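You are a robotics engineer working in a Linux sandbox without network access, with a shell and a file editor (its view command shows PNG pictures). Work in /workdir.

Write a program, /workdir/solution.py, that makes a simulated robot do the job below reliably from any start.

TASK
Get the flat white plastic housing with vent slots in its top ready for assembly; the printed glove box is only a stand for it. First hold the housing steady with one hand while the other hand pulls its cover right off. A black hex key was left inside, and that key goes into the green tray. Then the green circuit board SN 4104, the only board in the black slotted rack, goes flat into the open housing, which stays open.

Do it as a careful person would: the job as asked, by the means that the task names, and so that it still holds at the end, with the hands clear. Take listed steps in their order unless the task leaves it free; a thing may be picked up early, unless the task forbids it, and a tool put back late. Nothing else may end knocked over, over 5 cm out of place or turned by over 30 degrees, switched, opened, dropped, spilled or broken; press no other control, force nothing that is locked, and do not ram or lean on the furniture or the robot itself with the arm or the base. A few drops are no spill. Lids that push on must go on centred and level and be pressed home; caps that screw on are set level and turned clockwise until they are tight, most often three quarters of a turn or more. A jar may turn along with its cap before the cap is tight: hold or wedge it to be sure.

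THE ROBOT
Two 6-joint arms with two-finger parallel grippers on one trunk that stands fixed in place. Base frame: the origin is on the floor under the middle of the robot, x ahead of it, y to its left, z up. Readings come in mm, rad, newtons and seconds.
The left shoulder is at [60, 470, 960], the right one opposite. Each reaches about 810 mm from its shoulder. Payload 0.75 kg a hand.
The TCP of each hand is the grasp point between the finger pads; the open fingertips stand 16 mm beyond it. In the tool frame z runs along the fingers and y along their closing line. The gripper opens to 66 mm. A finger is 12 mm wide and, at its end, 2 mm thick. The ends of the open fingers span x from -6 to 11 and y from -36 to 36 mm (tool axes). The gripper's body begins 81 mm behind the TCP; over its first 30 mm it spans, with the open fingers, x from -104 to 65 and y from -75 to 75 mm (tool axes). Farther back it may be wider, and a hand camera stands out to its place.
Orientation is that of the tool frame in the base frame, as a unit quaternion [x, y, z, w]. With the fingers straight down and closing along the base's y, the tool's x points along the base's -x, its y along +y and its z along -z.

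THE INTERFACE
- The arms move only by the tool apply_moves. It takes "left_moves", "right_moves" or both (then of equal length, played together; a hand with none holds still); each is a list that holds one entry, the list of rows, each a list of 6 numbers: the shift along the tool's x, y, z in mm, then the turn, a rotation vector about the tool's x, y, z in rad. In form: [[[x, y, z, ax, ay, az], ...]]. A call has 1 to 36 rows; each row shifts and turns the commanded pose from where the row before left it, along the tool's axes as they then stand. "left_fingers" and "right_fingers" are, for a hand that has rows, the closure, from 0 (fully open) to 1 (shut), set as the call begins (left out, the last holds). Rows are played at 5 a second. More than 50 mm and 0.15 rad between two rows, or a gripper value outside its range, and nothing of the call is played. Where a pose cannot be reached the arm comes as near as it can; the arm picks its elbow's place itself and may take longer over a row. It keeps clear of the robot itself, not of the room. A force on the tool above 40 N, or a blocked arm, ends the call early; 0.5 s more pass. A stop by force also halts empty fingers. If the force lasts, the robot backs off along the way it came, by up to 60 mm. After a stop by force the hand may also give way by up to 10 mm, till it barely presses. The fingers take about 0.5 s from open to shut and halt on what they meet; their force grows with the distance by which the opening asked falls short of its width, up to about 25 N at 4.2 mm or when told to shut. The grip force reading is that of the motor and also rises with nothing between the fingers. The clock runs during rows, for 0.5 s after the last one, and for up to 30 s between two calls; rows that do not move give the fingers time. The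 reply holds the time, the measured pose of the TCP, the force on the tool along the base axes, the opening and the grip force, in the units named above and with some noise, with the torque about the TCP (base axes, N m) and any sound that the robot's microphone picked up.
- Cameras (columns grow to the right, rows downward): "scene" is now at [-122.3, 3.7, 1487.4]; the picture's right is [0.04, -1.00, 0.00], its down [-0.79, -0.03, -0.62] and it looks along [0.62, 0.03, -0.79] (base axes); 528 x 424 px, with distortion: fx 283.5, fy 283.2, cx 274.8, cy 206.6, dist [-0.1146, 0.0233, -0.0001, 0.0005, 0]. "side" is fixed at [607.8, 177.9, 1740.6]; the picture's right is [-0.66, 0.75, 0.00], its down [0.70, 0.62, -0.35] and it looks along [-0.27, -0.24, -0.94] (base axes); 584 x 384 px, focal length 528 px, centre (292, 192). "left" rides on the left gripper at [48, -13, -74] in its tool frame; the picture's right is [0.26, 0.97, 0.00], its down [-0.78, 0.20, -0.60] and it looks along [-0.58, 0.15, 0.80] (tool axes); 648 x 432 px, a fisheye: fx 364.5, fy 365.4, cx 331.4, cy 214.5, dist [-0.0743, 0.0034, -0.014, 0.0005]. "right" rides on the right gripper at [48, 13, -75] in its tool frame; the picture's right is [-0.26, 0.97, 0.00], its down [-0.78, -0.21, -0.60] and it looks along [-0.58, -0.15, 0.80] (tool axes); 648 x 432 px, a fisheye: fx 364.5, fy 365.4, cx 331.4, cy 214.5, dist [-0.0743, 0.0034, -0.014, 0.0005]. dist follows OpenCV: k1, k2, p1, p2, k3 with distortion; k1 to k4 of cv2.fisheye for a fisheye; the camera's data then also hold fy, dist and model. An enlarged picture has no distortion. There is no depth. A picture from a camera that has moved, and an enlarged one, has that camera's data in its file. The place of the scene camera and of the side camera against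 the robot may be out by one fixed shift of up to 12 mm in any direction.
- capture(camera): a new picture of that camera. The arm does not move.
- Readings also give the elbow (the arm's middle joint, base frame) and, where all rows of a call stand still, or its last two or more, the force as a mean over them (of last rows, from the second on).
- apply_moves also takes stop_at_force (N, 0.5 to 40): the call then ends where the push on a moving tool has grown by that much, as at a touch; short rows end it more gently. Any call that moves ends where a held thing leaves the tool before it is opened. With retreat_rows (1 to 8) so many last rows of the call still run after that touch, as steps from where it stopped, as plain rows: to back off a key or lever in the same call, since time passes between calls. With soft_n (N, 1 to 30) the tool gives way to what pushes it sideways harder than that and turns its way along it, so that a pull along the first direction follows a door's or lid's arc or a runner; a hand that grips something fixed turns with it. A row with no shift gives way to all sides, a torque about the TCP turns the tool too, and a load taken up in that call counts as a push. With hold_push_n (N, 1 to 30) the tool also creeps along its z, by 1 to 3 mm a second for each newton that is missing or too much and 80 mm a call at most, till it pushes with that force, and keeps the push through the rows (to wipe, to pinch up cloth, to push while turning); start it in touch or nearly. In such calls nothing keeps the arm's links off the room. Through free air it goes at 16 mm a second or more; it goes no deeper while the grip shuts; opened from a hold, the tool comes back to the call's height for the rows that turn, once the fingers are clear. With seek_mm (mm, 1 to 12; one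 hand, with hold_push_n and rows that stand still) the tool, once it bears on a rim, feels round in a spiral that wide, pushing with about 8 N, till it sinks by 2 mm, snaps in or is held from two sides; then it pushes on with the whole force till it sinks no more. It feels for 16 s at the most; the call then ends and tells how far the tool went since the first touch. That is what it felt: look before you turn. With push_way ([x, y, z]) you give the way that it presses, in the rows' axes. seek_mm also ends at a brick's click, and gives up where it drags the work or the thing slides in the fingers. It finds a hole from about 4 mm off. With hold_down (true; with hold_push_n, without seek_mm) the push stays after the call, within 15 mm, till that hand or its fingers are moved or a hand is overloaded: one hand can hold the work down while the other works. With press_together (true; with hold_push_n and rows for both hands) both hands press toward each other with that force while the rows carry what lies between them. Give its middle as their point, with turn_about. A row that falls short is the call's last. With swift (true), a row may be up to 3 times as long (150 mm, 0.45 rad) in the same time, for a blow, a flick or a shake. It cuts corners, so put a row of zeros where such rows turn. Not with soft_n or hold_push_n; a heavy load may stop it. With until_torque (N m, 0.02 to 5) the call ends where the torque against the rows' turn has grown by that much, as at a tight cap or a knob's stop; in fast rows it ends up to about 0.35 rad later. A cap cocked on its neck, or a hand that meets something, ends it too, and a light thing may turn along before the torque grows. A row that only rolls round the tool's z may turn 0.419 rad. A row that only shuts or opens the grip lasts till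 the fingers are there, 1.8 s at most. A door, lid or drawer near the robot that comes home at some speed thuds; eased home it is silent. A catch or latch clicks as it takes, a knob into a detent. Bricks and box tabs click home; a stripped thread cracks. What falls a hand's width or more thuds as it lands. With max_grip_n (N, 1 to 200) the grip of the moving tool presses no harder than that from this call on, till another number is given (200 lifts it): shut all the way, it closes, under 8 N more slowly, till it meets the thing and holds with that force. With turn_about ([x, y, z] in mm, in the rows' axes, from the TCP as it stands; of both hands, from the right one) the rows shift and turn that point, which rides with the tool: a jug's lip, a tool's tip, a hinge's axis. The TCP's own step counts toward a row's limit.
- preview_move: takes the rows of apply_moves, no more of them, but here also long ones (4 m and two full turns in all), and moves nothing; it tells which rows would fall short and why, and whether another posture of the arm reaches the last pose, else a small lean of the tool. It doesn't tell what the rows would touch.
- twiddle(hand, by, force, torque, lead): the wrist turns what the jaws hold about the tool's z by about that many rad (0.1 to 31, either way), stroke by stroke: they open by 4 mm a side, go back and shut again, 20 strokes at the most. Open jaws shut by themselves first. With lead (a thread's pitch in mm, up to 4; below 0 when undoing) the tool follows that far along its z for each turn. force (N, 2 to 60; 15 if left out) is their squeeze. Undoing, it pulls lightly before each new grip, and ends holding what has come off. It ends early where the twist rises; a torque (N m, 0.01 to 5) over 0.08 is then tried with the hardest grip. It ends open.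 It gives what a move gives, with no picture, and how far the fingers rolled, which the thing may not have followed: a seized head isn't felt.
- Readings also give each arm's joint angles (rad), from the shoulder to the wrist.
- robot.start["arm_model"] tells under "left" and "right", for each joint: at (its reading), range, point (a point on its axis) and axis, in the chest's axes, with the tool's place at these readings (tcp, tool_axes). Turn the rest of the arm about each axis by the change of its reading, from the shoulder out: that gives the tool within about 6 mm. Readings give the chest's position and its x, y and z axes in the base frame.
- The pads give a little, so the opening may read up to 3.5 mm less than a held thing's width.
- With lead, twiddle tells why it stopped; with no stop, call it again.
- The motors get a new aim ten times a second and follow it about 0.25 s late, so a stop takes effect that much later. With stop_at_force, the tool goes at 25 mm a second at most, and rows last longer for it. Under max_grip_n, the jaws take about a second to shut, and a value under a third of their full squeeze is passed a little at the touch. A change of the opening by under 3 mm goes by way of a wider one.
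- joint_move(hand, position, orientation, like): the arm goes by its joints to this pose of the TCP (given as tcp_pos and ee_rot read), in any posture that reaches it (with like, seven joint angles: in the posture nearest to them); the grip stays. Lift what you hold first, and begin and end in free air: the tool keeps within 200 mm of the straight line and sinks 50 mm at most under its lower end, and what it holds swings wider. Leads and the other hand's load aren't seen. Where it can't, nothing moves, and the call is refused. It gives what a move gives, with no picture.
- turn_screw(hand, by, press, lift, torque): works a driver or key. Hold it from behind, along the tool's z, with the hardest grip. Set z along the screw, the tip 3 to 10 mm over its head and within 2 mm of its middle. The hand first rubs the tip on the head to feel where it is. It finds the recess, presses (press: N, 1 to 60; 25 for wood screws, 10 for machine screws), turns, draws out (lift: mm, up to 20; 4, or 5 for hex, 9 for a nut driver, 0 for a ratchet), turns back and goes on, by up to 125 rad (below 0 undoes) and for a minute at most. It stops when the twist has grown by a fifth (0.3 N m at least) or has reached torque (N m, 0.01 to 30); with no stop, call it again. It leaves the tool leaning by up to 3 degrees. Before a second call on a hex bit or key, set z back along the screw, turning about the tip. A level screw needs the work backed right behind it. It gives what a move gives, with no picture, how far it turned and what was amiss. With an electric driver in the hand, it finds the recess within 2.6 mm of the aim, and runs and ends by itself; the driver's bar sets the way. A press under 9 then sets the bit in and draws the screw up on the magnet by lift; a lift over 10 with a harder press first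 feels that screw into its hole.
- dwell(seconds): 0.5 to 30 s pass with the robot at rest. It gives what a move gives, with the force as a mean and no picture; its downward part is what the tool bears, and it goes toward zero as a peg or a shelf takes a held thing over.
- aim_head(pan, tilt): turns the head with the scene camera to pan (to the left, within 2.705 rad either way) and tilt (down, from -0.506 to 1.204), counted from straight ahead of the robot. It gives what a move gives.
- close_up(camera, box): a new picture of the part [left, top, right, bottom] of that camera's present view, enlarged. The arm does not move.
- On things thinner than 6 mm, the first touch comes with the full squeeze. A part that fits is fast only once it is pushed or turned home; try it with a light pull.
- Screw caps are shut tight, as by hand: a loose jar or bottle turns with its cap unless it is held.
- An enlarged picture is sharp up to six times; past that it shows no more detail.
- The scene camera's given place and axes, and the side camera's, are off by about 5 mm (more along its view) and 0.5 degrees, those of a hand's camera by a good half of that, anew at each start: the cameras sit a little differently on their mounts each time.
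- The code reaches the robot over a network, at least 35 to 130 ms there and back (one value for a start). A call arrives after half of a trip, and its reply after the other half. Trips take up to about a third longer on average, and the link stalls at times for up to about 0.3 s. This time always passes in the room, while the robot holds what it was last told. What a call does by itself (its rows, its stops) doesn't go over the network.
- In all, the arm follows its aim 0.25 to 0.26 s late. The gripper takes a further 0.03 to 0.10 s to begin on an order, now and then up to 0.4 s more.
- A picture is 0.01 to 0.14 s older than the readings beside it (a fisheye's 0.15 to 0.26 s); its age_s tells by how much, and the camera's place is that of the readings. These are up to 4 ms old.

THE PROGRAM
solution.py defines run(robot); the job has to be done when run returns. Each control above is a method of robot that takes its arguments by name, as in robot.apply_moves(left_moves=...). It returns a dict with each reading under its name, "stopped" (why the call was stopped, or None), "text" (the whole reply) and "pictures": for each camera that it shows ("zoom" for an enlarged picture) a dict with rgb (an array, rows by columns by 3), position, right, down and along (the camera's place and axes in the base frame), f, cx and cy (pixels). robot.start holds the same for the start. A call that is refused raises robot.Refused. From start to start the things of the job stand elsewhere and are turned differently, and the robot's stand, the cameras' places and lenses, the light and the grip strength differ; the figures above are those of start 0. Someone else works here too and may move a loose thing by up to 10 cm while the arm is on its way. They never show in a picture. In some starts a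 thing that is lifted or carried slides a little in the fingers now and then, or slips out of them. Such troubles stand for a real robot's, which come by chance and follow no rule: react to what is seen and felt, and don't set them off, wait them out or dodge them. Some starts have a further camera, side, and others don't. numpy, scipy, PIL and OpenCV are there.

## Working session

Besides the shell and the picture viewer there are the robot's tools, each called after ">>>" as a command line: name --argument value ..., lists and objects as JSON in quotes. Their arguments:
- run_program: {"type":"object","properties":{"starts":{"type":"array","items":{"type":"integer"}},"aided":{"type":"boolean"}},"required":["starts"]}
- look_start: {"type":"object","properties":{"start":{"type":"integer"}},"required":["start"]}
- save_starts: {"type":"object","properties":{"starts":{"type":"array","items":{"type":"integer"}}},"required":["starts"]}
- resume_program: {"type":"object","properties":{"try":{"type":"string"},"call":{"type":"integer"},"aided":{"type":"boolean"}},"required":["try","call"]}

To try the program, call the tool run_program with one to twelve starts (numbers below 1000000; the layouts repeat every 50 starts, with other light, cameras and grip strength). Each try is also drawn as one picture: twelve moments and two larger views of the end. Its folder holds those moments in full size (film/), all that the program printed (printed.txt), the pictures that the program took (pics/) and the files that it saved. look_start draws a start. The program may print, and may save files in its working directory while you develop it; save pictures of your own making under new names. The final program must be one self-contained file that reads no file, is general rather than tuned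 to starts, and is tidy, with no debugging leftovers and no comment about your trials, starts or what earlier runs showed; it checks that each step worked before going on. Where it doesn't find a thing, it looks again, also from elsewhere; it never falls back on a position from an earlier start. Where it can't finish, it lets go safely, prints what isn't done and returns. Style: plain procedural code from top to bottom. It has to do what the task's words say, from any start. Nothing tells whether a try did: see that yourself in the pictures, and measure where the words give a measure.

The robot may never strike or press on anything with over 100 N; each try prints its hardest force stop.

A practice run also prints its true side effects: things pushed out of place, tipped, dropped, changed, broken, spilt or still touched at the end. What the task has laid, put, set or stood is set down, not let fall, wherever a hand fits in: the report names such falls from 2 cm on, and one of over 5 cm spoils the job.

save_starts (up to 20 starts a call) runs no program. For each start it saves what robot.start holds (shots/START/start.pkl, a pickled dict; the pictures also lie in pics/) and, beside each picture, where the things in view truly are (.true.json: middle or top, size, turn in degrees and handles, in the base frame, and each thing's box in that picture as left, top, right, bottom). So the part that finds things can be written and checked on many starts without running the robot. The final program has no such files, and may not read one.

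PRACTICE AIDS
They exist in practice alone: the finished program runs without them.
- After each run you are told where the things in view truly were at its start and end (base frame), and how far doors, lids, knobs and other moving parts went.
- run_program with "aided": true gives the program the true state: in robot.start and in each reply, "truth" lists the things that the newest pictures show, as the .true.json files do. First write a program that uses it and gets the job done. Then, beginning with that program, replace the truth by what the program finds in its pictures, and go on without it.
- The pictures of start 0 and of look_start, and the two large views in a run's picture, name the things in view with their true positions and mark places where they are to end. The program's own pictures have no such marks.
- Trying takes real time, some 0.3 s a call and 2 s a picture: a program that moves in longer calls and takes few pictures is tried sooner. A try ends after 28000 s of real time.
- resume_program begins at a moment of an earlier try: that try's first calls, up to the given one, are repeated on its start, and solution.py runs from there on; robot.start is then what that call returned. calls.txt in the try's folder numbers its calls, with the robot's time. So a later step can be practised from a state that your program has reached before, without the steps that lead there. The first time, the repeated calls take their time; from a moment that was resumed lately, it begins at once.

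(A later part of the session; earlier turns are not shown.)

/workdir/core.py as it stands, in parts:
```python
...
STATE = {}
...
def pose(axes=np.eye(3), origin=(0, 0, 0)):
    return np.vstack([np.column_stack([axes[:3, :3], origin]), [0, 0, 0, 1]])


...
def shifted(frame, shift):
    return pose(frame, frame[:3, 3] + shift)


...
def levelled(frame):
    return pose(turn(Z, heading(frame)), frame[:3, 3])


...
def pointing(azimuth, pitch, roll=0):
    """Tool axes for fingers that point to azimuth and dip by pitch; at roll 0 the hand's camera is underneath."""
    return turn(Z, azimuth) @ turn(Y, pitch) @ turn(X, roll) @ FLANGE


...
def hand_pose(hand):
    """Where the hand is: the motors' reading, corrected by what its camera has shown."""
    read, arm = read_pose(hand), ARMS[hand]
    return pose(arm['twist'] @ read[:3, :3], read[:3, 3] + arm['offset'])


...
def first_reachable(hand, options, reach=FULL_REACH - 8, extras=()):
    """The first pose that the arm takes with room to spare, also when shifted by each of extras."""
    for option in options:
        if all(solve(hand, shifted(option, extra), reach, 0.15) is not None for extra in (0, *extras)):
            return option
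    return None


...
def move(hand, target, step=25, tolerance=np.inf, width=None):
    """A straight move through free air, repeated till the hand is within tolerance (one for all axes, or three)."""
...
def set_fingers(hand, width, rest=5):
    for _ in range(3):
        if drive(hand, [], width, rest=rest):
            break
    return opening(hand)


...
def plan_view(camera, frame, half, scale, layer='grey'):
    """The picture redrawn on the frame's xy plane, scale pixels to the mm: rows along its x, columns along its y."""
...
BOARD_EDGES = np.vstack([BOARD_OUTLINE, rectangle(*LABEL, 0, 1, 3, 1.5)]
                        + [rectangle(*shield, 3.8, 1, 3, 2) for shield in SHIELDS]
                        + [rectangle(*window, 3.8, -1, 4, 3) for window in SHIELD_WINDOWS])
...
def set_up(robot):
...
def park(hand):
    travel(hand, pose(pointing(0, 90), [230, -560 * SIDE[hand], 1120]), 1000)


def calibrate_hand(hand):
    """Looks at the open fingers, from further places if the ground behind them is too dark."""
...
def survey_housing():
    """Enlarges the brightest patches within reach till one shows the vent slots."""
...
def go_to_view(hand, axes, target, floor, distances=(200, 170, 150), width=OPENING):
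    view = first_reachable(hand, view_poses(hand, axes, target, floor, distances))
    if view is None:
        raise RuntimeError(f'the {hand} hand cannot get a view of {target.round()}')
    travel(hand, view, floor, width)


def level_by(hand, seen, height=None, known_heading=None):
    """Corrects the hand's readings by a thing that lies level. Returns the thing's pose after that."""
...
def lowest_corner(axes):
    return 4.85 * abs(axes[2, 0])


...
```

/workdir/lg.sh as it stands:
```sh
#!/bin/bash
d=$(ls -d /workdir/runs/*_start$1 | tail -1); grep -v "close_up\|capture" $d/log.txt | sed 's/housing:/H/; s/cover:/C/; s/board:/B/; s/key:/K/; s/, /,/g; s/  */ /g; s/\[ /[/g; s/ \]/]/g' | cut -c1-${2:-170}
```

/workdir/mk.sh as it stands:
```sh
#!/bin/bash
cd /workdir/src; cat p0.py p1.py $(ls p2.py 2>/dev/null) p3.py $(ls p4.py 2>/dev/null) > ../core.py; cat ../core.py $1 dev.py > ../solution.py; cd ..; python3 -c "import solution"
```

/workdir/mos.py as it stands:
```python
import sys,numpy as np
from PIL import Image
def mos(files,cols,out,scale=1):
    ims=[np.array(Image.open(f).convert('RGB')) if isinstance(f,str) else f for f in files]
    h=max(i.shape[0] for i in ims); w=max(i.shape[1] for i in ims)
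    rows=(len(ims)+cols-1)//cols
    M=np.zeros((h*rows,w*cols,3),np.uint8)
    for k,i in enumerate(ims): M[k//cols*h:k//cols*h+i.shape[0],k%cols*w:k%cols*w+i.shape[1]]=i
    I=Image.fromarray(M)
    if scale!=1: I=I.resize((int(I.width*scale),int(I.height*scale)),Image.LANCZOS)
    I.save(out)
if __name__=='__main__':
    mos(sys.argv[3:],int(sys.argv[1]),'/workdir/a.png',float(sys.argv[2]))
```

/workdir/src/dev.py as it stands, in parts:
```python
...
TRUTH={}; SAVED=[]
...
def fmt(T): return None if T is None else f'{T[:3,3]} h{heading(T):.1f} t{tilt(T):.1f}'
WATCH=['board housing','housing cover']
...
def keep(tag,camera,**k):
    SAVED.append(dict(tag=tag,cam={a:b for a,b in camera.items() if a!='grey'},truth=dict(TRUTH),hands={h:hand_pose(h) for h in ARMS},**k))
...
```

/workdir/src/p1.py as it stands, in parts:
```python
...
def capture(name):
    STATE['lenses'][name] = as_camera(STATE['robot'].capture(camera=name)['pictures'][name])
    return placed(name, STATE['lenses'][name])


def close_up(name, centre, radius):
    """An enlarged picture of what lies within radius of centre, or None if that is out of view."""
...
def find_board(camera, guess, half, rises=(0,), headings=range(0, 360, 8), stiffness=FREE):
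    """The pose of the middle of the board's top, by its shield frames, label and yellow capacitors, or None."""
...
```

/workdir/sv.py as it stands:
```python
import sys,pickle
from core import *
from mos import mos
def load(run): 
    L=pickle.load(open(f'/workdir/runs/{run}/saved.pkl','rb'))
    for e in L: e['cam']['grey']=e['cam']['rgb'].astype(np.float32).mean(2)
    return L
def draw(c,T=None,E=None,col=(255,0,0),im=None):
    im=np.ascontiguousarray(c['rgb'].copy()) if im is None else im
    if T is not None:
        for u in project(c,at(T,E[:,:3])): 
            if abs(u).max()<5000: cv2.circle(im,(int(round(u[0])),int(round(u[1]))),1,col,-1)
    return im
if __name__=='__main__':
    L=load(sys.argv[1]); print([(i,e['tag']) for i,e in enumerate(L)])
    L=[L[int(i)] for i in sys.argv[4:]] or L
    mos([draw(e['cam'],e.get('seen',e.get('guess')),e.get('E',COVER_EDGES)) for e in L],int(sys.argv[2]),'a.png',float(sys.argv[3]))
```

View /workdir/a.png

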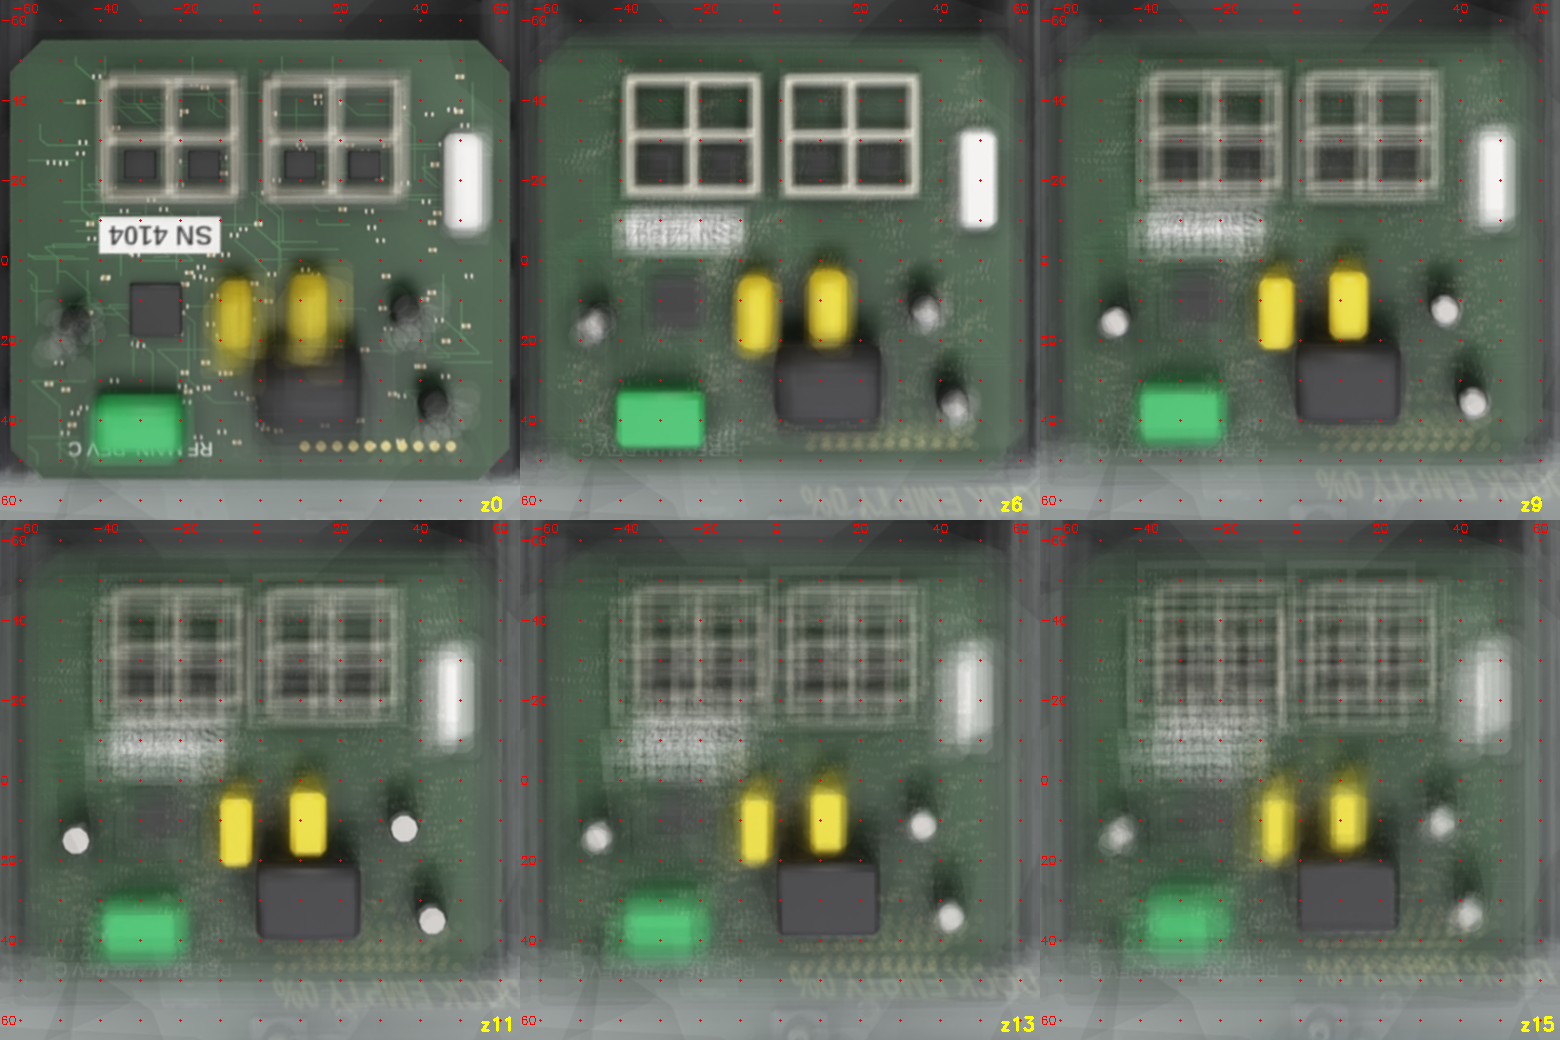

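```bash
cd /workdir && cat > src/exp2.py <<'E'


def run(robot):
    set_up(robot); WATCH[:]=['circuit board']
    park('left'); calibrate_hand('right')
    housing=survey_housing()
    robot.aim_head(pan=0.6,tilt=0.85); keep('left',capture('scene'),housing=housing)
    keep('left',close_up('scene',np.array([430,400,800.]),380),housing=housing)
    robot.aim_head(pan=-0.45,tilt=0.85); keep('right',capture('scene'),housing=housing)
    g=pose(origin=[460,-320,835.])
    b=find_board(close_up('scene',g[:3,3],300),g,330); print(STATE['dbg'])
    b=find_board(close_up('scene',b[:3,3],110),levelled(b),110,(0,),range(-8,9,4)); print(STATE['dbg'])
    b=levelled(b); high=TRUTH['circuit board']['centre'][2]>850
    for name,c,azs,span,pitches in (('A',[20.8,12],(90,-90),35.5,(50,60,70)),('C',[10,3.3],(0,180),26.5,(65,75,85))):
        if name=='A' and TRUTH['circuit board']['centre'][2]==814: continue
        G=first_reachable('right',[b@pose(pointing(az,p,180),[*c,0]) for p in pitches for az in azs],570,[Z*80])
        if G is None: print('no',name); continue
        rel=inv(b)@G
        for k in range(2):
            go_to_view('right',(b@rel)[:3,:3],b[:3,3],905)
            s=find_board(close_up('right',b[:3,3],110),b,120,(-25,0,25) if k==0 else (0,),range(-8,9,4)); print(STATE['dbg'])
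            b=level_by('right',s)
        G=b@rel; G=shifted(G,Z*(1.5+lowest_corner(G)))
        move('right',shifted(G,Z*40),width=span+14)
        move('right',shifted(G,Z*20),8,1.5)
        move('right',G,5,[2,2,1.5])
        set_fingers('right',0)
        held=inv(hand_pose('right'))@b
        move('right',shifted(G,Z*15),5)
        move('right',shifted(G,Z*75),10)
        e=hand_pose('right')@held
        s=find_board(close_up('right',e[:3,3],90),e,100,(0,),range(-8,9,4)); print(STATE['dbg'])
        if s is not None: print('in hand',fmt(inv(e)@s))
        keep('held',close_up('scene',e[:3,3],150))
        move('right',shifted(G,Z*75+Y*20),25); move('right',shifted(G,Z*75),25)
        move('right',shifted(G,Z*10),10,1.0)
        move('right',G,4)
        set_fingers('right',span+14)
        move('right',shifted(G,Z*60),10)
E
./mk.sh exp2.py
```

```text
(no output)
```

>>> run_program --starts '[3,7,14]' --aided true

```text
start 3: the program ran to its end; ended at 94 s after 55 calls; force stops 0; side effects: none; picture: runs/023_start3/film.png
truly, at the start (base frame, mm): board housing middle [440.0, 8.0, 880.0], turned -90.0 degrees; green pass tray top [439.0, 261.0, 804.0], turned -46.0 degrees; circuit board middle [458.0, -262.0, 868.0], turned -90.0 degrees; near housing well top [440.0, 8.0, 870.0], turned -90.0 degrees; housing cover middle [440.0, 8.0, 897.0], turned -90.0 degrees; box of nitrile gloves middle [440.0, 8.0, 833.0], turned -90.0 degrees; board rack middle [440.0, -262.0, 830.0], turned -90.0 degrees; pass tray middle [439.0, 261.0, 812.0], turned -46.0 degrees; parts tray middle [632.0, 38.0, 811.0], turned -90.0 degrees; firmware button middle [635.0, -295.0, 833.0], slid to -0.0 (shut 0.0, open 4.0); radio module middle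 [632.0, 133.0, 819.0], turned -2.0 degrees
truly, at the end (base frame, mm): board housing middle [440.0, 8.0, 880.0], turned -90.0 degrees; green pass tray top [439.0, 261.0, 804.0], turned -46.0 degrees; circuit board middle [455.0, -261.0, 868.0], turned -90.0 degrees; near housing well top [440.0, 8.0, 870.0], turned -90.0 degrees; board rack middle [440.0, -262.0, 830.0], turned -90.0 degrees; firmware button middle [635.0, -295.0, 833.0], slid to -0.0 (shut 0.0, open 4.0); housing cover middle [440.0, 8.0, 897.0], turned -90.0 degrees; box of nitrile gloves middle [440.0, 8.0, 833.0], turned -90.0 degrees; reject tray middle [730.0, -415.0, 812.0], turned -90.0 degrees; parts tray middle [632.0, 38.0, 811.0], turned -90.0 degrees; radio module middle [632.0, 133.0, 819.0], turned -2.0 degrees
truly, parts that move: firmware button slides from 0 (shut) to 4 (open) mm: -0 at the start, -0 to -0 on the way, -0 at the end; test button slides from 0 (shut) to 4 (open) mm: -0 at the start, -0 to -0 on the way, -0 at the end; lid a lever turns from -25 (shut) to 25 (open) degrees: 25 at the start, 25 to 25 on the way, 25 at the end; lid b lever turns from -25 (shut) to 25 (open) degrees: 25 at the start, 25 to 25 on the way, 25 at the end; lid c lever turns from -25 (shut) to 25 (open) degrees: -25 at the start, -25 to -25 on the way, -25 at the end

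start 7: the program ran to its end; ended at 56 s after 33 calls; force stops 0; side effects: none; picture: runs/023_start7/film.png
truly, at the start (base frame, mm): board housing middle [354.0, 50.0, 880.0], turned -90.0 degrees; green pass tray top [391.0, 336.0, 804.0], turned 105.0 degrees; circuit board middle [383.0, -219.0, 814.0], turned 2.0 degrees; near housing well top [354.0, 50.0, 870.0], turned -90.0 degrees; housing cover middle [354.0, 50.0, 897.0], turned -90.0 degrees; board rack middle [354.0, -220.0, 830.0], turned -90.0 degrees; box of nitrile gloves middle [354.0, 50.0, 833.0], turned -90.0 degrees; parts tray middle [546.0, 80.0, 811.0], turned -90.0 degrees; pass tray middle [391.0, 336.0, 812.0], turned 105.0 degrees; radio module middle [546.0, 175.0, 819.0], turned -2.0 degrees; firmware button middle [635.0, -345.0, 833.0], slid to -0.0 (shut 0.0, open 4.0); belt direction switch middle [628.0, 350.0, 886.0], turned to -25.0 degrees (shut -25.0, open 25.0)
truly, at the end (base frame, mm): board housing middle [354.0, 50.0, 880.0], turned -90.0 degrees; green pass tray top [391.0, 336.0, 804.0], turned 105.0 degrees; circuit board middle [381.0, -220.0, 814.0], turned 2.0 degrees; near housing well top [354.0, 50.0, 870.0], turned -90.0 degrees; board rack middle [354.0, -220.0, 830.0], turned -90.0 degrees; housing cover middle [354.0, 50.0, 897.0], turned -90.0 degrees; box of nitrile gloves middle [354.0, 50.0, 833.0], turned -90.0 degrees; firmware button middle [635.0, -345.0, 833.0], slid to -0.0 (shut 0.0, open 4.0); parts tray middle [546.0, 80.0, 811.0], turned -90.0 degrees; radio module middle [546.0, 175.0, 819.0], turned -2.0 degrees; pass tray middle [391.0, 336.0, 812.0], turned 105.0 degrees; reject tray middle [730.0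, -465.0, 812.0], turned -90.0 degrees
truly, parts that move: firmware button slides from 0 (shut) to 4 (open) mm: -0 at the start, -0 to -0 on the way, -0 at the end; belt direction switch turns from -25 (shut) to 25 (open) degrees: -25 at the start, -25 to -25 on the way, -25 at the end

start 14: the program ran to its end; ended at 28 s after 17 calls; force stops 0; side effects: none; picture: runs/023_start14/film.png
truly, at the start (base frame, mm): board housing middle [340.0, -74.0, 880.0], turned -90.0 degrees; green pass tray top [317.0, 232.0, 804.0], turned 17.0 degrees; circuit board middle [499.0, -290.0, 808.0], turned 54.0 degrees; near housing well top [340.0, -74.0, 870.0], turned -90.0 degrees; housing cover middle [340.0, -74.0, 897.0], turned -90.0 degrees; belt direction switch middle [528.0, 150.0, 886.0], turned to -25.0 degrees (shut -25.0, open 25.0); pass tray middle [317.0, 232.0, 812.0], turned 17.0 degrees; box of nitrile gloves middle [340.0, -74.0, 833.0], turned -90.0 degrees; belt stop button middle [540.0, 210.0, 868.0], slid to -0.0 (shut 0.0, open 4.0); radio module middle [532.0, 51.0, 819.0], turned -2.0 degrees; belt start button middle [540.0, 265.0, 868.0], slid to -0.0 (shut 0.0, open 4.0); shuttle switch middle [603.0, 150.0, 886.0], turned to -25.0 degrees (shut -25.0, open 25.0); parts tray middle [532.0, -44.0, 811.0], turned -90.0 degrees; board rack middle [340.0, -344.0, 830.0], turned -90.0 degrees; reset button middle [612.0, 210.0, 868.0], slid to -0.0 (shut 0.0, open 4.0); main switch middle [545.0, 335.0, 874.0], turned to 90.0 degrees (shut 0.0, open 90.0)
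truly, at the end (base frame, mm): board housing middle [340.0, -74.0, 880.0], turned -90.0 degrees; green pass tray top [317.0, 232.0, 804.0], turned 17.0 degrees; circuit board middle [499.0, -290.0, 808.0], turned 54.0 degrees; near housing well top [340.0, -74.0, 870.0], turned -90.0 degrees; board rack middle [340.0, -344.0, 830.0], turned -90.0 degrees; housing cover middle [340.0, -74.0, 897.0], turned -90.0 degrees; box of nitrile gloves middle [340.0, -74.0, 833.0], turned -90.0 degrees; parts tray middle [532.0, -44.0, 811.0], turned -90.0 degrees; firmware button middle [535.0, -545.0, 833.0], slid to -0.0 (shut 0.0, open 4.0); radio module middle [815.0, -170.0, 915.0], turned -84.0 degrees; radio module middle [532.0, 51.0, 819.0], turned -2.0 degrees; reject tray middle [630.0, -665.0, 812.0], turned -90.0 degrees; kitchen scale tare button middle [514.0, 445.0, 819.0], slid to -0.0 (shut 0.0, open 2.0); belt direction switch middle [528.0, 150.0, 886.0], turned to -25.0 degrees (shut -25.0, open 25.0)
truly, parts that move: belt direction switch turns from -25 (shut) to 25 (open) degrees: -25 at the start, -25 to -25 on the way, -25 at the end; belt stop button slides from 0 (shut) to 4 (open) mm: -0 at the start, -0 to -0 on the way, -0 at the end; belt start button slides from 0 (shut) to 4 (open) mm: -0 at the start, -0 to -0 on the way, -0 at the end; shuttle switch turns from -25 (shut) to 25 (open) degrees: -25 at the start, -25 to -25 on the way, -25 at the end; reset button slides from 0 (shut) to 4 (open) mm: -0 at the start, -0 to -0 on the way, -0 at the end; main switch turns from 0 (shut) to 90 (open) degrees: 90 at the start, 90 to 90 on the way, 90 at the end; firmware button slides from 0 (shut) to 4 (open) mm: -0 at the start, -0 to -0 on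 the way, -0 at the end; kitchen scale tare button slides from 0 (shut) to 2 (open) mm: -0 at the start, -0 to -0 on the way, -0 at the end

    go_to_view('right',(b@rel)[:3,:3],b[:3,3],905)
    ~~~~~~~~~~^^^^^^^^^^^^^^^^^^^^^^^^^^^^^^^^^^^^
  File "solution.py", line 693, in go_to_view
    raise RuntimeError(f'the {hand} hand cannot get a view of {target.round()}')
RuntimeError: the right hand cannot get a view of [ 499. -292.  800.]
```

```bash
cd /workdir && for s in 3 7 14; do ./lg.sh $s 130 | tail -n +5 | sed 's/lag[^]]*]//'; done
```

```text
 0 find_cover [442.9 -1.7 911.1] h-0.3 t0.3
 4 find_board [459. -270.7 872.] h-0.1 t0.5
(np.float32(0.75946176),0.875)
 5 find_board [459.6 -271.5 871.5] h-0.3 t0.4
(np.float32(0.8226871),0.95)
#16 31s r n27 [467.7 -323.9 960.3]  d439 F10 op66.0/0 B[458,-262,868]/-90/0 
 6 find_board [452. -266.4 853.3] h2.3 t2.9
(np.float32(0.82138014),0.99375)
#18 34s r n2 [460. -313.2 942.7]  d431 F6 op66.0/0 B[458,-262,868]/-90/0 
 7 find_board [450.7 -261.3 856.4] h2.4 t0.2
(np.float32(0.8433996),0.996875)
#20 36s r n4 [468.6 -248.5 900.3]  d435 F14 op50.1/0 B[458,-262,868]/-90/0 
#21 37s r n3 [469.3 -247.4 881.2]  d431 F6 op50.1/0 B[458,-262,868]/-90/0 
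#22 39s r n5 [470.8 -248.2 861.5]  d428 F8 op50.4/0 B[459,-262,868]/-90/0 
#23 41s r n0 [470.9 -248. 861.4]  d428 F10 op35.1/33 B[456,-262,868]/-90/0 
#24 42s r n3 [470.3 -248. 878.1]  d430 F11 op35.1/34 B[455,-262,885]/-90/0 
#25 44s r n6 [470. -247.8 937.3]  d446 F10 op35.1/33 B[454,-261,945]/-89/0 
 8 find_board None
(np.float32(0.79576427),0.3875)
#28 46s r n1 [470.6 -230.5 935.]  d450 F14 op35.1/34 B[455,-244,943]/-89/0 
#29 47s r n1 [471.9 -250.3 936.7]  d448 F19 op35.1/33 B[456,-264,945]/-89/0 
#30 49s r n7 [469.7 -247.8 869.8]  d430 F6 op35.1/33 B[455,-262,877]/-89/0 
#31 50s r n1 [469.9 -248.3 869.7]  d429 F15 op35.1/33 B[455,-262,877]/-89/1 
#32 52s r n1 [470.4 -248.6 871.1]  d430 F10 op35.1/33 B[456,-262,878]/-90/1 
#33 53s r n3 [470.7 -247.5 862.]  d428 F7 op35.1/33 B[456,-261,869]/-90/0 
#34 55s r n0 [470.9 -247.2 861.6]  d428 F9 op49.3/0 B[455,-261,868]/-90/0 
#35 57s r n6 [470.6 -249.1 921.]  d440 F10 op49.3/0 B[455,-261,868]/-90/0 
#37 69s r n54 [420.1 -271.6 955.6]  d380 F17 op66.0/0 B[455,-261,868]/-90/0 
 10 find_board [456.2 -257.6 864.3] h2.7 t0.3
(np.float32(0.89163476),0.990625)
#39 72s r n2 [426.3 -266.6 961.9]  d389 F14 op66.0/0 B[455,-261,868]/-90/0 
 11 find_board [455.9 -258. 864.3] h2.5 t0.1
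(np.float32(0.8832579),0.98125)
#41 74s r n3 [463.4 -253.7 908.6]  d402 F13 op40.8/0 B[455,-261,868]/-90/0 
#42 75s r n3 [464.8 -253. 888.2]  d397 F7 op40.8/0 B[455,-261,868]/-90/0 
#43 77s r n5 [464.2 -254. 867.5]  d390 F7 op40.8/0 B[455,-261,868]/-90/0 
#44 79s r n0 [464.9 -254.2 867.]  d389 F10 op25.6/33 B[456,-261,868]/-90/0 
#45 80s r n4 [464.2 -252.5 882.9]  d394 F10 op25.6/33 B[455,-260,884]/-90/0 
#46 82s r n6 [464. -254.4 941.8]  d414 F10 op25.6/33 B[454,-260,943]/-89/0 
 12 find_board [455.5 -258.1 938.7] h3.4 t0.4
(np.float32(0.5298662),0.5375)
in hand [0.6 -0.1 -0.4] h0.8 t0.4
#49 84s r n1 [464.3 -234.9 941.9]  d425 F15 op25.6/33 B[455,-241,943]/-89/0 
#50 85s r n1 [465.4 -253.7 942.9]  d416 F17 op25.6/33 B[456,-260,944]/-89/0 
#51 87s r n7 [465.1 -253. 877.5]  d394 F6 op25.6/33 B[456,-260,879]/-90/0 
#52 88s r n1 [464.7 -253.4 877.1]  d393 F17 op25.6/33 B[455,-261,878]/-90/0 
#53 90s r n3 [464.6 -253.7 868.5]  d391 F6 op25.6/33 B[455,-261,870]/-90/0 
#54 92s r n0 [465.2 -254.5 867.8]  d390 F5 op40.5/0 B[455,-261,868]/-90/0 
#55 94s r n7 [465.1 -254.2 928.7]  d409 F10 op40.5/0 B[455,-261,868]/-90/0 
real time 90.72173810005188
 0 find_cover [353.9 48. 905.2] h-0.1 t0.6
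 4 find_board [381.3 -221.3 812.7] h91.8 t0.4
(np.float32(0.8127302),0.965625)
 5 find_board [385.5 -223. 806.5] h91.9 t0.5
(np.float32(0.8125839),0.8875)
#16 32s r n32 [397.1 -253.2 909.6]  d388 F8 op66.0/0 B[383,-219,814]/2/0 
 6 find_board [385. -215.6 813.1] h92.8 t2.2
(np.float32(0.83979976),0.921875)
#18 35s r n2 [396.3 -250.1 912.3]  d388 F5 op66.0/0 B[383,-219,814]/2/0 
 7 find_board [385.3 -219.2 812.2] h92.8 t0.2
(np.float32(0.85371983),0.928125)
#20 37s r n3 [381.2 -208.3 857.3]  d371 F8 op40.8/0 B[383,-219,814]/2/0 
#21 38s r n3 [381.6 -208.1 835.9]  d368 F8 op40.8/0 B[383,-219,814]/2/0 
#22 40s r n5 [381.6 -207.6 815.5]  d365 F9 op40.8/0 B[383,-219,814]/2/0 
#23 42s r n0 [381.9 -207.6 815.4]  d365 F10 op25.4/33 B[381,-219,814]/2/0 
#24 43s r n4 [382.8 -208.2 831.8]  d367 F12 op25.4/33 B[382,-220,831]/2/0 
#25 46s r n6 [381.9 -209.3 890.4]  d381 F12 op25.4/33 B[382,-221,889]/2/1 
 8 find_board [386.1 -221.5 887.8] h91.4 t2.0
(np.float32(0.55098647),0.43125)
in hand [-0.7 -1. 0.6] h-1.5 t2.3
#28 47s r n1 [380.7 -188.7 888.5]  d390 F15 op25.4/33 B[381,-201,887]/2/0 
#29 48s r n1 [382.2 -207.5 892.]  d383 F18 op25.4/33 B[383,-220,891]/2/1 
#30 50s r n7 [381.2 -208.8 825.7]  d366 F8 op25.4/33 B[381,-220,825]/2/0 
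#31 52s r n3 [381.6 -208.6 816.9]  d365 F7 op25.4/33 B[381,-220,816]/2/0 
#32 54s r n0 [381.5 -208.1 817.]  d365 F1 op40.4/0 B[381,-220,814]/2/0 
#33 56s r n6 [381.7 -210.3 875.]  d376 F11 op40.4/0 B[381,-220,814]/2/0 
real time 56.27662134170532
 0 find_cover [332.5 -69.7 914.] h-0.4 t0.3
 4 find_board [495.8 -285.3 814.5] h143.8 t1.2
(np.float32(0.8780126),0.95625)
 5 find_board [493.1 -284.3 815.8] h143.9 t0.4
(np.float32(0.8713908),0.909375)
#16 28s r n19 [469.9 -295.7 914.8]  d562 F27 op65.9/0 B[499,-290,808]/54/0 
 6 find_board [502.1 -289.1 801.1] h139.3 t2.1
(np.float32(0.872355),0.99375)
Traceback (most recent call last):
 File "solution.py",line 906,in run
 try: _run(Spy(robot))
 ~~~~^^^^^^^^^^^^
 File "solution.py",line 843,in run
 go_to_view('right',(b@rel)[:3,:3],b[:3,3],905)
 ~~~~~~~~~~^^^^^^^^^^^^^^^^^^^^^^^^^^^^^^^^^^^^
 File "solution.py",line 693,in go_to_view
 raise RuntimeError(f'the {hand} hand cannot get a view of {target.round()}')
RuntimeError: the right hand cannot get a view of [499. -292. 800.]
real time 32.8875458240509
```

```bash
cd /workdir && cat > an16.py <<'E'
from core import *
from sv import load,draw
from mos import mos
A=load('023_start3'); B=load('023_start7'); C=load('023_start14')
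ims=[draw(e['cam'],e['args'][0],BOARD_EDGES) for e in (A[8],A[12],B[8])]
for L in (A,B,C):
    ims.append(plan_view(L[2]['cam'],pose(origin=[430,400,800]),380,0.85,'rgb')[::-1,::-1])
mos(ims,3,'a.png',0.8)
E
python3 an16.py
```

```text
(no output)
```

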